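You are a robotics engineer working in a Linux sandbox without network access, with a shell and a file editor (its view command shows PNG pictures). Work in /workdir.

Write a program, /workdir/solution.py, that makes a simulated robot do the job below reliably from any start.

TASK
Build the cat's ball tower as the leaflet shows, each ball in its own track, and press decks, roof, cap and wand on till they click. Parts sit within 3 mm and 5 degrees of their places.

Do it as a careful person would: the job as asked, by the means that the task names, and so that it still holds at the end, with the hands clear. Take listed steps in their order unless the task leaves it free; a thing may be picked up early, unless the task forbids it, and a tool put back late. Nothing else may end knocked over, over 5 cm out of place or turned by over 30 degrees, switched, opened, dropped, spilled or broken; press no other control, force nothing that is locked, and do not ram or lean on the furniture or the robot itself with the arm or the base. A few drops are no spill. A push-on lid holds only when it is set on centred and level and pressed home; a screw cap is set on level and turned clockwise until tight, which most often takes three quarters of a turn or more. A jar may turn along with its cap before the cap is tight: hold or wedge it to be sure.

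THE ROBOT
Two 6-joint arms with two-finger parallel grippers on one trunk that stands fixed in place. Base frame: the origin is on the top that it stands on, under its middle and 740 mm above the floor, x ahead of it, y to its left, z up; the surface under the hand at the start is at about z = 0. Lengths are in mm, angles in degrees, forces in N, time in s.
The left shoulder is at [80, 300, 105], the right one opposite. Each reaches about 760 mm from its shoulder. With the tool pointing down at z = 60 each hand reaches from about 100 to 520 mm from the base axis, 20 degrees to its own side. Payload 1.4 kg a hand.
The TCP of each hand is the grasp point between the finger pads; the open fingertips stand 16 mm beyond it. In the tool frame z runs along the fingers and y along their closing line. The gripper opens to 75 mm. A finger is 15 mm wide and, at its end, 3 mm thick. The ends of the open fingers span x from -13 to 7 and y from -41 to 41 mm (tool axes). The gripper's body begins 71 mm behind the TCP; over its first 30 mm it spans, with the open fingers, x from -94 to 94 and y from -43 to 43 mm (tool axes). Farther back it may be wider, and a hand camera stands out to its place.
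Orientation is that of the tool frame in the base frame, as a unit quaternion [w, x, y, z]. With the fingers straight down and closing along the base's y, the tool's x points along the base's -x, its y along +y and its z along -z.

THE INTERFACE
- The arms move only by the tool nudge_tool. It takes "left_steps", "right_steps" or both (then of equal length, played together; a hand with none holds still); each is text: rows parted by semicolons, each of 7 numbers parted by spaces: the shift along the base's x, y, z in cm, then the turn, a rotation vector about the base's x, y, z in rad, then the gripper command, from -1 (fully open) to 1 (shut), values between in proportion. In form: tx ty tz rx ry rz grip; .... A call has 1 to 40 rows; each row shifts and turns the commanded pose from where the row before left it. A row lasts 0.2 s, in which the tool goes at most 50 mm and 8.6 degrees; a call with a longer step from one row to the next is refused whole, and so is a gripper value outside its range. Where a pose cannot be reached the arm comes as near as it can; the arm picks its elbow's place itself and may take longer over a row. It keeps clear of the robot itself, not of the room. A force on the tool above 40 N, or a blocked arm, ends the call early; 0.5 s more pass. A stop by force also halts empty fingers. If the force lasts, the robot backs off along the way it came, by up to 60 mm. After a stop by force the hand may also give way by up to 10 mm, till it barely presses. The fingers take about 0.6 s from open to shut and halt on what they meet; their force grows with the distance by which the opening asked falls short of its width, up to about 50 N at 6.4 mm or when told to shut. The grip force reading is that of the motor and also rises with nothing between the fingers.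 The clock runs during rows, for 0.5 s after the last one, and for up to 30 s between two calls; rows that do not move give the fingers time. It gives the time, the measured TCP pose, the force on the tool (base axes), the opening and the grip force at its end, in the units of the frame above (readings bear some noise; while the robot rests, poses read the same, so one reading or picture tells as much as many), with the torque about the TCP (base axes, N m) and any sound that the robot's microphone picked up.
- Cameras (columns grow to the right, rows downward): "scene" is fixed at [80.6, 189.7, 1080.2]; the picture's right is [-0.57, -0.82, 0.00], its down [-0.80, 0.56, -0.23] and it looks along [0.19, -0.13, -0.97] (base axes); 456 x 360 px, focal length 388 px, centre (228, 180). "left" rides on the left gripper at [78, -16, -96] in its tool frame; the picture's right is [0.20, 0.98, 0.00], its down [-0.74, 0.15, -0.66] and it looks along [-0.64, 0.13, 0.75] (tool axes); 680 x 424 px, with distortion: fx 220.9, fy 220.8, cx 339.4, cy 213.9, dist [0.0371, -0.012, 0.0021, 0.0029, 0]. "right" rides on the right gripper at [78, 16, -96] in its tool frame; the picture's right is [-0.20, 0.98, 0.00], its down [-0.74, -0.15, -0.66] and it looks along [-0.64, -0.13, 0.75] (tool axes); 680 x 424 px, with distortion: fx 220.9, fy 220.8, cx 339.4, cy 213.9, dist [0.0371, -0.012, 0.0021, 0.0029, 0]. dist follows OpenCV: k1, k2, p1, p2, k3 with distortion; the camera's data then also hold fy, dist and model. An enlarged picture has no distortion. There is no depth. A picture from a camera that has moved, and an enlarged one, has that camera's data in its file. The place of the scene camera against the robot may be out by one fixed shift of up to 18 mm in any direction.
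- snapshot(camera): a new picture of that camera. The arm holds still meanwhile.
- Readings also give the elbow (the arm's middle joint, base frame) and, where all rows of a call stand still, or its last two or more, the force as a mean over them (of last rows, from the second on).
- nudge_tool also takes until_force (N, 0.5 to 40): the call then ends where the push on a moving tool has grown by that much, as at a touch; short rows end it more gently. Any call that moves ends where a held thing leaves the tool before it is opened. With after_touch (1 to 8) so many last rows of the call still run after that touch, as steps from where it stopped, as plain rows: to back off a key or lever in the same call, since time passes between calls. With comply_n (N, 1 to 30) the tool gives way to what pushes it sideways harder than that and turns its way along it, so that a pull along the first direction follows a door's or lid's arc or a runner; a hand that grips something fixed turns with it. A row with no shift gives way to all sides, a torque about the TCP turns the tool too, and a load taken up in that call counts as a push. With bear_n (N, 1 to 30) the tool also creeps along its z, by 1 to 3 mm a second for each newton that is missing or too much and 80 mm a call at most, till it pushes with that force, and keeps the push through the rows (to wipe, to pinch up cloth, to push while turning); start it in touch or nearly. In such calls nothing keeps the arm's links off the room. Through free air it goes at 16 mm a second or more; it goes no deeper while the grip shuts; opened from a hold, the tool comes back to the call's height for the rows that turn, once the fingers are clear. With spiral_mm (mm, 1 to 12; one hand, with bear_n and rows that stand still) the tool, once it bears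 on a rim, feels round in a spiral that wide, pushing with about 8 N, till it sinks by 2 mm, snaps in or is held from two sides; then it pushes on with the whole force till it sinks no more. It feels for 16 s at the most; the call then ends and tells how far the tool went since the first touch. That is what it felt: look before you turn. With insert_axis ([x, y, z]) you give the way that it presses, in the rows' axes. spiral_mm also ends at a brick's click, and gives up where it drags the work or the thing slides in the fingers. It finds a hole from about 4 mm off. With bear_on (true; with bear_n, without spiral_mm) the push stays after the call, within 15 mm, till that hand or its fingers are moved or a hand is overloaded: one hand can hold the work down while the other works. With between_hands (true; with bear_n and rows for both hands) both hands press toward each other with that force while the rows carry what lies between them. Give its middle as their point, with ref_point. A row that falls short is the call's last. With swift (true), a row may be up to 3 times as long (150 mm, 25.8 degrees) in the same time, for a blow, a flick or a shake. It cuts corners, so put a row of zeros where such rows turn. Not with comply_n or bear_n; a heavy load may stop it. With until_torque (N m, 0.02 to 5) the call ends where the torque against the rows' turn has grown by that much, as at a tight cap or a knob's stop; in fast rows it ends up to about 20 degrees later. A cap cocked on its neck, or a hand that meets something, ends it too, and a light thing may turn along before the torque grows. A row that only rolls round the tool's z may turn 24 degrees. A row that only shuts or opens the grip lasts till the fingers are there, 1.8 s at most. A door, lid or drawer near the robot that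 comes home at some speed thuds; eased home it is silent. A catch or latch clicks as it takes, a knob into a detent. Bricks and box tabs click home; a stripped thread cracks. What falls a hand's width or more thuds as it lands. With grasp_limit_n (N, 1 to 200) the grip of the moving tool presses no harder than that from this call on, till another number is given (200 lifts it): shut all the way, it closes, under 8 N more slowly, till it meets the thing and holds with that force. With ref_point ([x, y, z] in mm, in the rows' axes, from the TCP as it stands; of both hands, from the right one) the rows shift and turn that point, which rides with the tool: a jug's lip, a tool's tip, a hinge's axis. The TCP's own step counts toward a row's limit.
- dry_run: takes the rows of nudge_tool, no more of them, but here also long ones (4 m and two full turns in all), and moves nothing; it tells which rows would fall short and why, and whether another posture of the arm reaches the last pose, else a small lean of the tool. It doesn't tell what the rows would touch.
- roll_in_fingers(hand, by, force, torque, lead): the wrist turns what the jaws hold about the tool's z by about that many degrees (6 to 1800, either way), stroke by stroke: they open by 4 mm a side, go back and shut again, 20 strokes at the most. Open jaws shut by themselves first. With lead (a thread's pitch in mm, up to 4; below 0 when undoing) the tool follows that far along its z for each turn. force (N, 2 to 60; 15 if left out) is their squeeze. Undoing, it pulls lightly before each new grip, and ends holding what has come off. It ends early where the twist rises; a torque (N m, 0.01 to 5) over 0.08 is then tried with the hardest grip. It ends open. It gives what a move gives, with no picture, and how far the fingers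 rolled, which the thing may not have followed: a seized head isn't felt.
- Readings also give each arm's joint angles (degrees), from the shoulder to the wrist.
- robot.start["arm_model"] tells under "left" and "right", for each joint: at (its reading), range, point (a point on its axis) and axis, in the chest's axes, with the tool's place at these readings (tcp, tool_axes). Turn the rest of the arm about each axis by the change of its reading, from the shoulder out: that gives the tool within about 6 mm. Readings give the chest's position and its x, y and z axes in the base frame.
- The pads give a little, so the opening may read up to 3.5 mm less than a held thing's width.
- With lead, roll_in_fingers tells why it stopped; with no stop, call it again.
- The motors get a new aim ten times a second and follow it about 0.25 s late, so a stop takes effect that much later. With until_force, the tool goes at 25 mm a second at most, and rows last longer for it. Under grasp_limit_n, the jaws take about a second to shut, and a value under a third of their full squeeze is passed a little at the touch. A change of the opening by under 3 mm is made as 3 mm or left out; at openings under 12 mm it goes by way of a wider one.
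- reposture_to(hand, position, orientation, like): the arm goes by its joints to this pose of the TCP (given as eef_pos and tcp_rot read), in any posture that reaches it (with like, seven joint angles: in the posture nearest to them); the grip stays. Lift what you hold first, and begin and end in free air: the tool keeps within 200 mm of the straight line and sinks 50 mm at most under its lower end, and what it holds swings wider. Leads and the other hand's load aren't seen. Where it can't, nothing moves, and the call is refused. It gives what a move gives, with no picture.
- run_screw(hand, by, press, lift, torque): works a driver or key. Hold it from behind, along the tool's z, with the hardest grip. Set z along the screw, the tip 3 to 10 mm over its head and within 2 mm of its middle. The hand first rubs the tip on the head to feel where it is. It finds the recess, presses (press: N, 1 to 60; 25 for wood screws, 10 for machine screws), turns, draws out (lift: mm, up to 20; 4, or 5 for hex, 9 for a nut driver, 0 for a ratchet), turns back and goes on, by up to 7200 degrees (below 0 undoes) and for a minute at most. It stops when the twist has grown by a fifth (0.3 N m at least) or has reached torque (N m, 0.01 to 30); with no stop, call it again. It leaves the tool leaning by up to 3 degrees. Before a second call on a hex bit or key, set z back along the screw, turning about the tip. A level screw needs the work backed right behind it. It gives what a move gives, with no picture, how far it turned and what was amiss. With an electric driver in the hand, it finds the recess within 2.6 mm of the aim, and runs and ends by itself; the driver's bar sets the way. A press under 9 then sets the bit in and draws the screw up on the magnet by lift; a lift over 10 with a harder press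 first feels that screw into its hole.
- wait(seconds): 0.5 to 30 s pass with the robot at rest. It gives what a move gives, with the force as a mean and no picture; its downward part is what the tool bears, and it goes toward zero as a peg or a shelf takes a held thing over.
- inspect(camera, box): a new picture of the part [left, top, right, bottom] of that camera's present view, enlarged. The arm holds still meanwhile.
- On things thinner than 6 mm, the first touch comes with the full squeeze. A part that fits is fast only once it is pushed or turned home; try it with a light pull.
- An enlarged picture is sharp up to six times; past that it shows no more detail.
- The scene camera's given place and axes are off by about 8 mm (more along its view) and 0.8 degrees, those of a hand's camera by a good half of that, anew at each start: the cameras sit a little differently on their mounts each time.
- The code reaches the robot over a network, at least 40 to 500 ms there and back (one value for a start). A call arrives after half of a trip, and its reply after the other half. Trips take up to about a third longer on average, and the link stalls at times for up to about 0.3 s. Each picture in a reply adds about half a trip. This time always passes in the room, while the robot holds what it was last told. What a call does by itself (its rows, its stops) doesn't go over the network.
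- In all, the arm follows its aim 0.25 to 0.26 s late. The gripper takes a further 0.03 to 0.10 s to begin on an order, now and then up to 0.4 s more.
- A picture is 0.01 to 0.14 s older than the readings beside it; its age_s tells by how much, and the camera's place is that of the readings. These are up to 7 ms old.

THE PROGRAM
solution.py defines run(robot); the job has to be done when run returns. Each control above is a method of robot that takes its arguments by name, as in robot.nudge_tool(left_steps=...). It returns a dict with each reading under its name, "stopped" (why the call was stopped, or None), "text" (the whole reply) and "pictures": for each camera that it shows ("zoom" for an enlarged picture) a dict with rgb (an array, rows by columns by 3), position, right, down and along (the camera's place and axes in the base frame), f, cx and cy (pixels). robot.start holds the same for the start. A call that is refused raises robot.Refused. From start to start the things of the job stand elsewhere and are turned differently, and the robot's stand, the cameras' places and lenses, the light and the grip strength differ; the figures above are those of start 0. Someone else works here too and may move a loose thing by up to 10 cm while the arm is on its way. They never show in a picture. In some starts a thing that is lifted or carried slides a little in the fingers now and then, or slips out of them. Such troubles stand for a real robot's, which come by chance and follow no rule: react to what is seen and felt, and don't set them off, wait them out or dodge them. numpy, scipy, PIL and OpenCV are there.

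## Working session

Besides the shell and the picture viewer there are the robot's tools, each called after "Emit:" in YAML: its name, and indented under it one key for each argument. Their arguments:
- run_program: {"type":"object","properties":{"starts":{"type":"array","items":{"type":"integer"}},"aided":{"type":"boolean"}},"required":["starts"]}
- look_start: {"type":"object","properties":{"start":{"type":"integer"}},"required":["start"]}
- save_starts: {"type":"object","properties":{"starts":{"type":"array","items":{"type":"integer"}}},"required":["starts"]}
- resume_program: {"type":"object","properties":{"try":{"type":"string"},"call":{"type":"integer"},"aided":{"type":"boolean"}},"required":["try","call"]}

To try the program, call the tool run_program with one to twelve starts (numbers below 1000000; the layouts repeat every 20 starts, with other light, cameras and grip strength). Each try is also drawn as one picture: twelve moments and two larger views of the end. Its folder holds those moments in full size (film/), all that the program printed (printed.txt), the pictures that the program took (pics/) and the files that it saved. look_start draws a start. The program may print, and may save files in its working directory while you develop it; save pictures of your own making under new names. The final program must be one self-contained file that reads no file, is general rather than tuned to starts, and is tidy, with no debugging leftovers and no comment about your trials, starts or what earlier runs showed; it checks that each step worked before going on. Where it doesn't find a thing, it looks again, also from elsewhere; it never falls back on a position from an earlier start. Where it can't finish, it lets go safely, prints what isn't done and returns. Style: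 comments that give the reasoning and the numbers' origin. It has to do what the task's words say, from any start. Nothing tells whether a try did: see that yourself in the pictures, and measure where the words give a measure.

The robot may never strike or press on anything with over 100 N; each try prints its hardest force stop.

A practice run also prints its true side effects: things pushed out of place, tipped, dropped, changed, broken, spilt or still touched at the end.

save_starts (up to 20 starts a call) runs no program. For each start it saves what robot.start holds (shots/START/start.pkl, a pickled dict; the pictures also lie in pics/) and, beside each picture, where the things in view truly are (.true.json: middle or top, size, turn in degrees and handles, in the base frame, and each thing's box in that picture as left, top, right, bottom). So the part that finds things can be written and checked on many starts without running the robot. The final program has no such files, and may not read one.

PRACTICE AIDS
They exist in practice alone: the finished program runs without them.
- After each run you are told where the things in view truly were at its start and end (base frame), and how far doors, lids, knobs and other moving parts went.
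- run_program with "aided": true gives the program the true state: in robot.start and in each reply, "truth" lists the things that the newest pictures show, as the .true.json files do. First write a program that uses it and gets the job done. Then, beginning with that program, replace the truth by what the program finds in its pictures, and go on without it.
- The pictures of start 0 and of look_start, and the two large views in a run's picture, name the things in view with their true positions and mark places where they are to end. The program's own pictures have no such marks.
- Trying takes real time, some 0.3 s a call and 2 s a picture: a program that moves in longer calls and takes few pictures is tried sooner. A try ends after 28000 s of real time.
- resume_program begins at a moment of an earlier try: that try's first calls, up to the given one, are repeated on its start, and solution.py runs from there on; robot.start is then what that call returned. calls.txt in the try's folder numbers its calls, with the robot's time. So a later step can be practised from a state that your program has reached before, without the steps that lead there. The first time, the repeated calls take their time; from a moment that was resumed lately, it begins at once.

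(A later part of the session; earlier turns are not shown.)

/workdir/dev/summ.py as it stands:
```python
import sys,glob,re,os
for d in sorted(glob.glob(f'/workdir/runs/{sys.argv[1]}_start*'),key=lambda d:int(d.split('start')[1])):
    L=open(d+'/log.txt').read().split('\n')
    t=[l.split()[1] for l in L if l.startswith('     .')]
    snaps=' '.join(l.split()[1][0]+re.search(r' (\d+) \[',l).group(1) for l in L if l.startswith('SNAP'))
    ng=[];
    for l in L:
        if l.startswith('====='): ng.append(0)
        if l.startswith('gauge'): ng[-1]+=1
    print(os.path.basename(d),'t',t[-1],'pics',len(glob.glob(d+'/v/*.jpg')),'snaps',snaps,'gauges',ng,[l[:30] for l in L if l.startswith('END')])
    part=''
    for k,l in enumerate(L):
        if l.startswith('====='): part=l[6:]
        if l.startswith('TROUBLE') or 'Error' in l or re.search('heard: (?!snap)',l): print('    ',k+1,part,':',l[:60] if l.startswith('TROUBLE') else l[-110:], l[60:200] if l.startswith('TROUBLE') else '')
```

Emit:
run_program:
  starts: [0,2,3,8,14,17]
  aided: true

```text
start 0: the program ran to its end; ended at 684 s after 322 calls; force stops 0; side effects: none; picture: runs/017_start0/film.png
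truly, at the start (base frame, mm): ball tower foot middle [365.0, -41.0, 30.0], turned -103.0 degrees; track ball middle [279.0, 303.0, 22.0], turned -90.0 degrees; track ball middle [279.0, 233.0, 22.0], turned -90.0 degrees; track ball middle [279.0, 163.0, 22.0], turned -90.0 degrees; catnip pot middle [257.0, -262.0, 28.0], turned -89.0 degrees; wide deck middle [432.0, 232.0, 33.0], turned -90.0 degrees; narrow deck middle [446.0, -323.0, 33.0], turned -89.0 degrees; tower roof middle [302.0, -389.0, 24.0], turned -89.0 degrees; vented cap middle [329.0, -260.0, 16.0], turned -89.0 degrees; parts tray middle [387.0, 232.0, 7.0], turned -90.0 degrees; parts tray middle [381.0, -344.0, 9.0], turned -89.0 degrees; leaflet middle [657.0, 228.0, 133.0], turned -90.0 degrees; orange t-shirt middle [673.0, -141.0, 32.0], its own corners (two of the hem, then the upper outer ends) [[594.0, -145.0, 1.0], [666.0, -137.0, 1.0], [722.0, -239.0, 1.0], [618.0, -64.0, 1.0]], the middle of its top edge [757.0, -164.0, 5.0], 21% lying open
truly, at the end (base frame, mm): ball tower foot middle [364.0, -41.0, 30.0], turned -103.0 degrees; track ball middle [306.0, 24.0, 24.0], turned -138.0 degrees; track ball middle [316.0, 14.0, 70.0], turned -119.0 degrees; track ball middle [326.0, 2.0, 116.0], turned -104.0 degrees; catnip pot middle [364.0, -40.0, 181.0], turned -20.0 degrees; wide deck middle [364.0, -41.0, 77.0], turned -129.0 degrees; narrow deck middle [364.0, -41.0, 123.0], turned -43.0 degrees; tower roof middle [364.0, -41.0, 160.0], turned -36.0 degrees; vented cap middle [364.0, -40.0, 210.0], turned -127.0 degrees; teaser wand middle [364.0, -40.0, 264.0], turned -31.0 degrees; parts tray middle [381.0, -344.0, 9.0], turned -89.0 degrees; parts tray middle [387.0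, 232.0, 7.0], turned -90.0 degrees; leaflet middle [657.0, 228.0, 133.0], turned -90.0 degrees; orange t-shirt middle [673.0, -141.0, 32.0], its own corners (two of the hem, then the upper outer ends) [[594.0, -145.0, 1.0], [666.0, -137.0, 1.0], [722.0, -239.0, 1.0], [618.0, -64.0, 1.0]], the middle of its top edge [757.0, -164.0, 5.0], 21% lying open
roof: the roof is not where it was

start 2: the program crashed; ended at 567 s after 301 calls; force stops 0; side effects: tower wand is still touched; picture: runs/017_start2/film.png
truly, at the start (base frame, mm): ball tower foot middle [362.0, -56.0, 30.0], turned -75.0 degrees; track ball middle [282.0, 290.0, 22.0], turned -90.0 degrees; track ball middle [282.0, 220.0, 22.0], turned -90.0 degrees; catnip pot middle [257.0, -274.0, 28.0], turned -85.0 degrees; wide deck middle [435.0, 220.0, 33.0], turned -90.0 degrees; narrow deck middle [449.0, -323.0, 33.0], turned -85.0 degrees; tower roof middle [309.0, -398.0, 24.0], turned -85.0 degrees; vented cap middle [328.0, -268.0, 16.0], turned -85.0 degrees; parts tray middle [385.0, -349.0, 9.0], turned -85.0 degrees; parts tray middle [390.0, 220.0, 7.0], turned -90.0 degrees; leaflet middle [671.0, 213.0, 133.0], turned -91.0 degrees; orange t-shirt middle [673.0, -141.0, 32.0], its own corners (two of the hem, then the upper outer ends) [[594.0, -145.0, 1.0], [666.0, -137.0, 1.0], [722.0, -239.0, 1.0], [618.0, -64.0, 1.0]], the middle of its top edge [757.0, -164.0, 5.0], 21% lying open
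truly, at the end (base frame, mm): ball tower foot middle [362.0, -56.0, 30.0], turned -75.0 degrees; track ball middle [305.0, 11.0, 24.0], turned -137.0 degrees; track ball middle [315.0, -2.0, 70.0], turned -119.0 degrees; track ball middle [324.0, -13.0, 116.0], turned -106.0 degrees; wide deck middle [362.0, -56.0, 77.0], turned -128.0 degrees; narrow deck middle [362.0, -56.0, 123.0], turned -42.0 degrees; tower roof middle [362.0, -56.0, 160.0], turned -24.0 degrees; vented cap middle [361.0, -56.0, 210.0], turned -129.0 degrees; teaser wand middle [372.0, -46.0, 351.0], turned -32.0 degrees; parts tray middle [390.0, 220.0, 7.0], turned -90.0 degrees
wand: the tower is not where it was
wand: the tower is not where it was
wand: the tower is not where it was
wand: the tower is not where it was
Traceback (most recent call last):
  File "solution.py", line 1436, in run
    try: _run(Counted(robot))
         ~~~~^^^^^^^^^^^^^^^^
  File "solution.py", line 1369, in run
    Job(robot).run()
    ~~~~~~~~~~~~~~^^
  File "solution.py", line 1362, in run
    self.step(part)
    ~~~~~~~~~^^^^^^
  File "solution.py", line 1354, in step
    raise Trouble(f'the {part.name} is not in its place')
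<run_path>.Trouble: the wand is not in its place

start 3: the program ran to its end; ended at 517 s after 303 calls; force stops 0; side effects: none; picture: runs/017_start3/film.png
truly, at the start (base frame, mm): ball tower foot middle [325.0, -99.0, 30.0], turned -85.0 degrees; track ball middle [232.0, 240.0, 22.0], turned -90.0 degrees; track ball middle [232.0, 170.0, 22.0], turned -90.0 degrees; track ball middle [232.0, 100.0, 22.0], turned -90.0 degrees; catnip pot middle [235.0, -282.0, 28.0], turned -99.0 degrees; wide deck middle [385.0, 170.0, 33.0], turned -90.0 degrees; narrow deck middle [412.0, -374.0, 33.0], turned -99.0 degrees; tower roof middle [258.0, -414.0, 24.0], turned -99.0 degrees; vented cap middle [306.0, -292.0, 16.0], turned -99.0 degrees; teaser wand middle [449.0, -489.0, 59.0], turned -99.0 degrees; parts tray middle [343.0, -384.0, 9.0], turned -99.0 degrees; parts tray middle [340.0, 170.0, 7.0], turned -90.0 degrees; leaflet middle [617.0, 162.0, 133.0], turned -88.0 degrees; orange t-shirt middle [623.0, -191.0, 32.0], its own corners (two of the hem, then the upper outer ends) [[544.0, -195.0, 1.0], [616.0, -187.0, 1.0], [672.0, -289.0, 1.0], [568.0, -114.0, 1.0]], the middle of its top edge [707.0, -214.0, 5.0], 21% lying open
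truly, at the end (base frame, mm): ball tower foot middle [325.0, -99.0, 30.0], turned -85.0 degrees; track ball middle [278.0, -26.0, 24.0], turned -87.0 degrees; track ball middle [285.0, -38.0, 70.0], turned -110.0 degrees; track ball middle [292.0, -50.0, 116.0], turned -97.0 degrees; catnip pot middle [325.0, -99.0, 181.0], turned -26.0 degrees; wide deck middle [325.0, -99.0, 77.0], turned -125.0 degrees; narrow deck middle [325.0, -99.0, 123.0], turned -51.0 degrees; tower roof middle [325.0, -99.0, 160.0], turned -35.0 degrees; vented cap middle [325.0, -99.0, 210.0], turned -129.0 degrees; teaser wand middle [325.0, -99.0, 264.0], turned -37.0 degrees; parts tray middle [344.0, -384.0, 9.0], turned -99.0 degrees; parts tray middle [340.0, 170.0, 7.0], turned -90.0 degrees; leaflet middle [617.0, 162.0, 133.0], turned -88.0 degrees; orange t-shirt middle [623.0, -191.0, 32.0], its own corners (two of the hem, then the upper outer ends) [[544.0, -195.0, 1.0], [616.0, -187.0, 1.0], [672.0, -289.0, 1.0], [568.0, -114.0, 1.0]], the middle of its top edge [707.0, -214.0, 5.0], 21% lying open

start 8: the program crashed; ended at 658 s after 310 calls; force stops 0; side effects: tower wand is still touched; picture: runs/017_start8/film.png
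truly, at the start (base frame, mm): ball tower foot middle [379.0, 62.0, 30.0], turned -86.0 degrees; track ball middle [282.0, 390.0, 22.0], turned -90.0 degrees; track ball middle [282.0, 320.0, 22.0], turned -90.0 degrees; track ball middle [282.0, 250.0, 22.0], turned -90.0 degrees; catnip pot middle [272.0, -137.0, 28.0], turned -99.0 degrees; wide deck middle [435.0, 320.0, 33.0], turned -90.0 degrees; narrow deck middle [447.0, -230.0, 33.0], turned -99.0 degrees; tower roof middle [293.0, -270.0, 24.0], turned -99.0 degrees; vented cap middle [343.0, -148.0, 16.0], turned -99.0 degrees; teaser wand middle [484.0, -346.0, 59.0], turned -99.0 degrees; parts tray middle [390.0, 320.0, 7.0], turned -90.0 degrees; parts tray middle [379.0, -240.0, 9.0], turned -99.0 degrees; leaflet middle [667.0, 355.0, 133.0], turned -89.0 degrees; orange t-shirt middle [673.0, -41.0, 32.0], its own corners (two of the hem, then the upper outer ends) [[594.0, -45.0, 1.0], [666.0, -37.0, 1.0], [722.0, -139.0, 1.0], [618.0, 36.0, 1.0]], the middle of its top edge [757.0, -64.0, 5.0], 21% lying open
truly, at the end (base frame, mm): ball tower foot middle [379.0, 62.0, 30.0], turned -86.0 degrees; track ball middle [309.0, 115.0, 24.0], turned -149.0 degrees; track ball middle [321.0, 106.0, 70.0], turned -131.0 degrees; track ball middle [333.0, 97.0, 116.0], turned -115.0 degrees; catnip pot middle [379.0, 62.0, 181.0], turned -68.0 degrees; wide deck middle [379.0, 62.0, 77.0], turned -130.0 degrees; narrow deck middle [379.0, 62.0, 123.0], turned -61.0 degrees; tower roof middle [379.0, 62.0, 160.0], turned -58.0 degrees; vented cap middle [379.0, 62.0, 210.0], turned -117.0 degrees; teaser wand middle [392.0, 82.0, 344.0], turned -47.0 degrees; parts tray middle [390.0, 320.0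, 7.0], turned -90.0 degrees
catnip pot: the catnip pot is not where it was
wand: the tower is not where it was
wand: the tower is not where it was
wand: the tower is not where it was
wand: the tower is not where it was
Traceback (most recent call last):
  File "solution.py", line 1436, in run
    try: _run(Counted(robot))
         ~~~~^^^^^^^^^^^^^^^^
  File "solution.py", line 1369, in run
    Job(robot).run()
    ~~~~~~~~~~~~~~^^
  File "solution.py", line 1362, in run
    self.step(part)
    ~~~~~~~~~^^^^^^
  File "solution.py", line 1354, in step
    raise Trouble(f'the {part.name} is not in its place')
<run_path>.Trouble: the wand is not in its place

start 14: the program ran to its end; ended at 618 s after 345 calls; force stops 0; side effects: none; picture: runs/017_start14/film.png
truly, at the start (base frame, mm): ball tower foot middle [380.0, -150.0, 30.0], turned -90.0 degrees; track ball middle [282.0, 186.0, 22.0], turned -93.0 degrees; track ball middle [279.0, 116.0, 22.0], turned -93.0 degrees; track ball middle [275.0, 46.0, 22.0], turned -93.0 degrees; catnip pot middle [258.0, -327.0, 28.0], turned -89.0 degrees; wide deck middle [431.0, 109.0, 33.0], turned -93.0 degrees; narrow deck middle [447.0, -389.0, 33.0], turned -89.0 degrees; tower roof middle [302.0, -454.0, 24.0], turned -89.0 degrees; vented cap middle [330.0, -326.0, 16.0], turned -89.0 degrees; teaser wand middle [503.0, -497.0, 59.0], turned -89.0 degrees; parts tray middle [386.0, 111.0, 7.0], turned -93.0 degrees; leaflet middle [660.0, 140.0, 133.0], turned -90.0 degrees; parts tray middle [381.0, -410.0, 9.0], turned -89.0 degrees
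truly, at the end (base frame, mm): ball tower foot middle [376.0, -153.0, 30.0], turned -90.0 degrees; track ball middle [325.0, -82.0, 24.0], turned -119.0 degrees; track ball middle [332.0, -94.0, 70.0], turned -116.0 degrees; track ball middle [344.0, -106.0, 116.0], turned -96.0 degrees; catnip pot middle [376.0, -153.0, 181.0], turned -14.0 degrees; wide deck middle [376.0, -153.0, 77.0], turned -121.0 degrees; narrow deck middle [376.0, -153.0, 123.0], turned -52.0 degrees; tower roof middle [376.0, -153.0, 160.0], turned -29.0 degrees; vented cap middle [376.0, -153.0, 210.0], turned -140.0 degrees; teaser wand middle [376.0, -153.0, 264.0], turned -41.0 degrees; parts tray middle [382.0, -410.0, 9.0], turned -89.0 degrees; parts tray middle [386.0, 111.0, 7.0], turned -93.0 degrees; leaflet middle [660.0, 140.0, 133.0], turned -90.0 degrees; orange t-shirt middle [673.0, -241.0, 32.0], its own corners (two of the hem, then the upper outer ends) [[594.0, -245.0, 1.0], [666.0, -237.0, 1.0], [722.0, -339.0, 1.0], [618.0, -164.0, 1.0]], the middle of its top edge [757.0, -264.0, 5.0], 21% lying open
roof: the right arm stopped short (stopped in row 10 (right hand): the held thing left the tool; the commanded pose is now the measured one)
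catnip pot: the catnip pot caught on the rim

start 17: the program ran to its end; ended at 558 s after 322 calls; force stops 0; side effects: none; picture: runs/017_start17/film.png
truly, at the start (base frame, mm): ball tower foot middle [326.0, -112.0, 30.0], turned -94.0 degrees; track ball middle [232.0, 240.0, 22.0], turned -90.0 degrees; track ball middle [232.0, 170.0, 22.0], turned -90.0 degrees; track ball middle [232.0, 100.0, 22.0], turned -90.0 degrees; catnip pot middle [237.0, -292.0, 28.0], turned -93.0 degrees; wide deck middle [385.0, 170.0, 33.0], turned -90.0 degrees; narrow deck middle [421.0, -368.0, 33.0], turned -93.0 degrees; tower roof middle [271.0, -422.0, 24.0], turned -93.0 degrees; vented cap middle [308.0, -296.0, 16.0], turned -93.0 degrees; teaser wand middle [469.0, -478.0, 59.0], turned -93.0 degrees; parts tray middle [354.0, -384.0, 9.0], turned -93.0 degrees; parts tray middle [340.0, 170.0, 7.0], turned -90.0 degrees; leaflet middle [610.0, 190.0, 133.0], turned -90.0 degrees; orange t-shirt middle [623.0, -191.0, 32.0], its own corners (two of the hem, then the upper outer ends) [[544.0, -195.0, 1.0], [616.0, -187.0, 1.0], [672.0, -289.0, 1.0], [568.0, -114.0, 1.0]], the middle of its top edge [707.0, -214.0, 5.0], 21% lying open
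truly, at the end (base frame, mm): ball tower foot middle [326.0, -112.0, 30.0], turned -94.0 degrees; track ball middle [277.0, -38.0, 24.0], turned -90.0 degrees; track ball middle [286.0, -51.0, 70.0], turned -112.0 degrees; track ball middle [294.0, -64.0, 116.0], turned -100.0 degrees; catnip pot middle [325.0, -112.0, 181.0], turned -21.0 degrees; wide deck middle [326.0, -112.0, 77.0], turned -125.0 degrees; narrow deck middle [326.0, -112.0, 123.0], turned -47.0 degrees; tower roof middle [326.0, -112.0, 160.0], turned -28.0 degrees; vented cap middle [325.0, -112.0, 210.0], turned -129.0 degrees; teaser wand middle [325.0, -112.0, 264.0], turned -37.0 degrees; parts tray middle [354.0, -384.0, 9.0], turned -93.0 degrees; parts tray middle [340.0, 170.0, 7.0], turned -90.0 degrees; leaflet middle [610.0, 190.0, 133.0], turned -90.0 degrees; orange t-shirt middle [623.0, -191.0, 32.0], its own corners (two of the hem, then the upper outer ends) [[544.0, -195.0, 1.0], [616.0, -187.0, 1.0], [672.0, -289.0, 1.0], [568.0, -114.0, 1.0]], the middle of its top edge [707.0, -214.0, 5.0], 21% lying open
```

```bash
cd /workdir; python3 dev/summ.py 017
```

```text
017_start0 t 683.9 pics 137 snaps w24 n24 r24 c20 w20 gauges [0, 3, 0, 4, 0, 0, 3, 3, 5, 5] ['END real 814.17 cpu 51.34']
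     190 roof right 27 : TROUBLE the roof is not where it was 
017_start2 t 567.3 pics 125 snaps w24 n24 r24 c24 gauges [0, 3, 0, 3, 0, 3, 3, 3, 0, 0, 0, 0] ['END real 680.25 cpu 43.33']
     316 wand right 48 : TROUBLE the tower is not where it was 
     325 wand right 48 : TROUBLE the tower is not where it was 
     335 wand right 48 : TROUBLE the tower is not where it was 
     344 wand right 48 : TROUBLE the tower is not where it was 
017_start3 t 517.0 pics 127 snaps w24 n24 r24 c28 w28 gauges [0, 3, 0, 3, 0, 3, 3, 3, 3] ['END real 650.03 cpu 46.77']
017_start8 t 657.6 pics 130 snaps w24 n20 r24 c16 gauges [0, 4, 0, 3, 0, 4, 0, 5, 4, 0, 0, 0, 0] ['END real 764.32 cpu 46.29']
     222 catnip pot right 39 : TROUBLE the catnip pot is not where it was 
     331 wand right 56 : TROUBLE the tower is not where it was 
     340 wand right 56 : TROUBLE the tower is not where it was 
     349 wand right 56 : TROUBLE the tower is not where it was 
     358 wand right 56 : TROUBLE the tower is not where it was 
017_start14 t 617.6 pics 142 snaps w24 n24 r24 c24 w20 gauges [0, 3, 0, 3, 0, 0, 3, 4, 3, 3, 3] ['END real 760.89 cpu 52.6']
     197 roof right 23 : TROUBLE the right arm stopped short (stopped in row 10 (righ t hand): the held thing left the tool; the commanded pose is now the measured one)
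     273 catnip pot right 27 : TROUBLE the catnip pot caught on the rim 
017_start17 t 558.2 pics 136 snaps w24 n24 r24 c28 w28 gauges [0, 4, 0, 4, 0, 3, 7, 4, 4] ['END real 704.72 cpu 52.15']
```

```bash
cd /workdir && wc -l dev/src/*.py && python3 dev/summ.py 017
```

```text
   66 dev/src/0_head.py
  122 dev/src/1_parts.py
  306 dev/src/2_vision.py
  328 dev/src/3_arm.py
  539 dev/src/4_job.py
   67 dev/src/9_dbg.py
 1428 total
017_start0 t 683.9 pics 137 snaps w24 n24 r24 c20 w20 gauges [0, 3, 0, 4, 0, 0, 3, 3, 5, 5] ['END real 814.17 cpu 51.34']
     190 roof right 27 : TROUBLE the roof is not where it was 
017_start2 t 567.3 pics 125 snaps w24 n24 r24 c24 gauges [0, 3, 0, 3, 0, 3, 3, 3, 0, 0, 0, 0] ['END real 680.25 cpu 43.33']
     316 wand right 48 : TROUBLE the tower is not where it was 
     325 wand right 48 : TROUBLE the tower is not where it was 
     335 wand right 48 : TROUBLE the tower is not where it was 
     344 wand right 48 : TROUBLE the tower is not where it was 
017_start3 t 517.0 pics 127 snaps w24 n24 r24 c28 w28 gauges [0, 3, 0, 3, 0, 3, 3, 3, 3] ['END real 650.03 cpu 46.77']
017_start8 t 657.6 pics 130 snaps w24 n20 r24 c16 gauges [0, 4, 0, 3, 0, 4, 0, 5, 4, 0, 0, 0, 0] ['END real 764.32 cpu 46.29']
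     222 catnip pot right 39 : TROUBLE the catnip pot is not where it was 
     331 wand right 56 : TROUBLE the tower is not where it was 
     340 wand right 56 : TROUBLE the tower is not where it was 
     349 wand right 56 : TROUBLE the tower is not where it was 
     358 wand right 56 : TROUBLE the tower is not where it was 
017_start14 t 617.6 pics 142 snaps w24 n24 r24 c24 w20 gauges [0, 3, 0, 3, 0, 0, 3, 4, 3, 3, 3] ['END real 760.89 cpu 52.6']
     197 roof right 23 : TROUBLE the right arm stopped short (stopped in row 10 (righ t hand): the held thing left the tool; the commanded pose is now the measured one)
     273 catnip pot right 27 : TROUBLE the catnip pot caught on the rim 
017_start17 t 558.2 pics 136 snaps w24 n24 r24 c28 w28 gauges [0, 4, 0, 4, 0, 3, 7, 4, 4] ['END real 704.72 cpu 52.15']
```

```bash
cd /workdir && cat dev/src/0_head.py dev/src/1_parts.py
```

```text
"""Builds the cat's ball tower in the order of its leaflet.

The arms are soft and their readings lie up to 16 mm and 6 degrees from the truth, so every
grasp and every fit is steered by pictures. All parts are solids of revolution: a model of
their edges, fitted to one picture, gives place and axis. While one hand carries a part, the
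other hand's camera watches part and tower from the side and measures the one against the other.

Lengths are in mm, forces in N, angles in degrees unless they are rotation vectors (rad).
"""
import cv2
import numpy as np
from scipy.spatial.transform import Rotation

UP = np.array([0.0, 0.0, 1.0])
ZERO = np.zeros(3)


class Trouble(Exception):
    """A step did not work; it may be tried again."""


# ---------------------------------------------------------------- geometry

def unit(v):
    return v / np.linalg.norm(v, axis=-1, keepdims=True)


def length(v):
    return float(np.linalg.norm(v))


def turn(rotvec):
    return Rotation.from_rotvec(rotvec).as_matrix()


def rotvec(matrix):
    return Rotation.from_matrix(matrix).as_rotvec()


def swing(a, b):
    """Rotation vector of the shortest turn from direction a to direction b."""
    c = np.cross(a, b)
    s = length(c)
    return c * (np.arctan2(s, a @ b) / s) if s > 1e-9 else ZERO


def frame(axis):
    """Axes of a round thing whose own z points along axis."""
    return turn(swing(UP, axis))


def slant(axis, other=UP):
    return np.degrees(length(swing(other, axis)))


def at_height(p, z):
    return np.array([p[0], p[1], z], float)


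def heading(azimuth):
    return np.array([np.cos(np.radians(azimuth)), np.sin(np.radians(azimuth)), 0.0])


def stance(azimuth, tilt):
    """Tool axes with a level closing line and fingers tilted from straight down toward azimuth."""
    return Rotation.from_euler('ZY', [azimuth, -tilt], degrees=True).as_matrix() @ np.diag([-1.0, 1, -1])
# ---------------------------------------------------------------- the parts

class Solid:
    """A solid of revolution about z, from the corners (r, z) of one or more cross-sections."""
    CELL = 0.25

    def __init__(self, sections, ball=None):
        self.sections = [np.array(s, float) for s in sections]
        self.ball = ball                                  # (radius, height of its middle)
        self.radius, self.height = np.vstack(self.sections).max(0) if sections else (0, 0)
        grid = np.zeros((int(self.height / self.CELL) + 9, int(self.radius / self.CELL) + 5), np.uint8)
        for corners in self.sections:
            cv2.fillPoly(grid, [np.round(corners / self.CELL + [0, 4]).astype(np.int32)], 1)
        # Shaved by one cell, so that a face does not hide its own edge.
        self.grid = cv2.erode(grid, np.ones((3, 3), np.uint8))

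    def hides(self, points, eye):
        """Which points does it hide from the eye? Both are given in its own frame."""
        steps = np.arange(1.0, 260, 1.5)                  # finer than the 3 mm walls
        q = points[:, None] + steps[:, None] * unit(eye - points)[:, None]
        row = np.clip(q[..., 2] / self.CELL + 4.5, 0, self.grid.shape[0] - 1).astype(int)
        col = np.minimum(np.hypot(q[..., 0], q[..., 1]) / self.CELL + 0.5, self.grid.shape[1] - 1)
        return self.grid[row, col.astype(int)].any(1)

    def edges(self, eye, spacing):
        """Points and tangents on its creases and side outlines, in its own frame."""
        points, tangents = [], []
        bearing, away = np.arctan2(eye[1], eye[0]), np.hypot(eye[0], eye[1])
        for corners in self.sections:
            for (r, z), (r2, z2) in zip(corners, np.roll(corners, -1, 0)):
                if r > 1:
                    count = int(np.clip(2 * np.pi * r / spacing, 16, 120))
                    t = bearing + np.linspace(0, 2 * np.pi, count, endpoint=False)
                    points.append(np.c_[r * np.cos(t), r * np.sin(t), np.full(count, z)])
                    tangents.append(np.c_[-np.sin(t), np.cos(t), np.zeros(count)])
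                if 1 < r == r2 < away and z2 - z > 3:
                    zs = np.linspace(z + 1, z2 - 1, int(np.clip((z2 - z) / spacing, 2, 30)))
                    for t in bearing + np.array([-1, 1]) * np.arccos(r / away):
                        points.append(np.outer(zs, UP) + [r * np.cos(t), r * np.sin(t), 0])
                        tangents.append(np.tile(UP, (len(zs), 1)))
        if self.ball:
            r, z = self.ball
            sight = z * UP - eye
            a = unit(np.cross(UP, sight))
            b = np.cross(unit(sight), a)
            k = min(r / length(sight), 0.9)
            t = np.linspace(0, 2 * np.pi, 60, endpoint=False)[:, None]
            points.append(z * UP - k * k * sight + r * np.sqrt(1 - k * k) * (np.cos(t) * a + np.sin(t) * b))
            tangents.append(np.cos(t) * b - np.sin(t) * a)
        return np.vstack(points), np.vstack(tangents)


def sphere(r, z):
    return [(r * np.cos(t), z + r * np.sin(t)) for t in np.linspace(-np.pi / 2, np.pi / 2, 13)]


class Part:
    """What is known of a part beforehand. Heights count from its underside (a ball's middle).

    section, ball  its edges, measured in close-ups and scaled by its overall size
    hull           convex pieces of rings (r, z) that hold it
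    patch          the pieces that show in its colour
    rest, seat     its height on the tray, and in the finished tower
    lead           how far it overlaps the part below when seated
    hold, width    where the fingers take it, and the opening that they then read
    pad            the point between the fingers (tool frame) that goes on the hold
    tilt           the least tilt of the hand for that grasp
    squeeze        the limit of the grip force
    """

    def __init__(self, name, colour, section, hull, rest, seat, lead=0, hold=0, width=0, tilt=15,
                 pad=(0, 0, 8), squeeze=200, patch=None, ball=None, clicks=True):
        self.name, self.colour, self.hull, self.patch = name, colour, hull, patch or hull
        self.solid = Solid([section] if section else [], ball)
        self.rest, self.seat, self.lead, self.clicks = rest, seat, lead, clicks
        self.hold, self.width, self.tilt, self.squeeze = hold, width, tilt, squeeze
        self.pad = np.array(pad, float)
        self.radius, self.top = np.vstack(hull).max(0)
        self.bottom = np.vstack(hull)[:, 1].min()
        self.is_ball = not section
        self.is_wide = self.radius > 50


def deck(name, colour, radius, **more):
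    """Foot and decks: a rim, the 39 mm track, a plateau, the hub and its peg."""
    inner = radius - 41.8
    section = [(0, 0), (radius, 0), (radius, 16.8), (radius - 3, 16.8), (radius - 3, 5.7), (inner, 5.7), (inner, 11.8),
               (inner - 2, 13.8), (26, 13.8), (26, 46), (16.8, 46), (16.8, 56), (14.8, 58), (0, 58)]
    hull = [[(radius, 0), (radius, 16.8)], [(26, 0), (26, 46)], [(16.8, 46), (16.8, 56), (14.8, 58)]]
    return Part(name, colour, section, hull, lead=12, hold=31, width=50.5, **more)


def ball(colour, carrier):
    part = Part(colour + ' ball', colour, None, [sphere(17.5, 0)], rest=21.5, seat=carrier.seat + 22.3,
                hold=2, width=33, squeeze=20, ball=(17.5, 0), clicks=False)
    part.track = carrier.radius - 22.4                    # radius of the middle of its track
    return part


FOOT = deck('foot', 'teal', 110.5, rest=2, seat=2)        # it stands on 2 mm pads
WIDE = deck('wide deck', 'orange', 95.5, rest=4, seat=48)
NARROW = deck('narrow deck', 'green', 80.5, rest=4, seat=94)
ROOF = Part('roof', 'teal',
            [(0, 0), (65, 0), (65, 4), (26, 16), (26, 39), (25, 40), (21.5, 40), (20.5, 39), (20.5, 17), (0, 17)],
            [[(65, 0), (65, 4), (26, 16)], [(26, 16), (26, 39), (25, 40)]],
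            rest=4, seat=140, lead=12, hold=30, width=50.5)
# The white pot has no colour of its own against the tray: it is known by its dark mouth.
POT = Part('catnip pot', 'dark', [(0, 0), (20.2, 0), (20.2, 48), (17.5, 48), (17.5, 34), (0, 34)],
           [[(20.2, 0), (20.2, 48)]], patch=[[(17.5, 48)]],
           rest=4, seat=157, lead=23, hold=38, width=39, squeeze=25, clicks=False)
CAP = Part('cap', 'purple',
           [(0, 0), (17, 0), (17, 7), (21, 7), (21, 16), (20, 17), (8, 17), (8, 23), (5.1, 23), (5.1, 8), (0, 8)],
           [[(17, 0), (17, 7)], [(21, 7), (21, 16), (20, 17)], [(8, 17), (8, 23)]],
           rest=4, seat=198, lead=7, hold=18, width=40)
# The broad fingers cannot close on the wand's sleeve without meeting its ball, so they take the ball.
WAND = Part('wand', 'pink', [(0, 0), (3.7, 0), (3.7, 11.5), (7.7, 11.5), (7.7, 30), (3.3, 34), (0, 34)],
            [[(3.7, 0), (3.7, 11.5)], [(8, 11.5), (8, 30), (3.3, 34)], [(3.3, 34), (3.3, 81)], sphere(14, 94)],
            patch=[sphere(14, 94)], ball=(13.8, 94), rest=5, seat=209.5, lead=11.5,
            hold=94, width=24.5, pad=(-2, 0, 3), tilt=36)

# The leaflet's steps 2 to 10; step 1 is the foot, which stands ready.
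STEPS = [ball('red', FOOT), WIDE, ball('blue', WIDE), NARROW, ball('yellow', NARROW), ROOF, POT, CAP, WAND]
```

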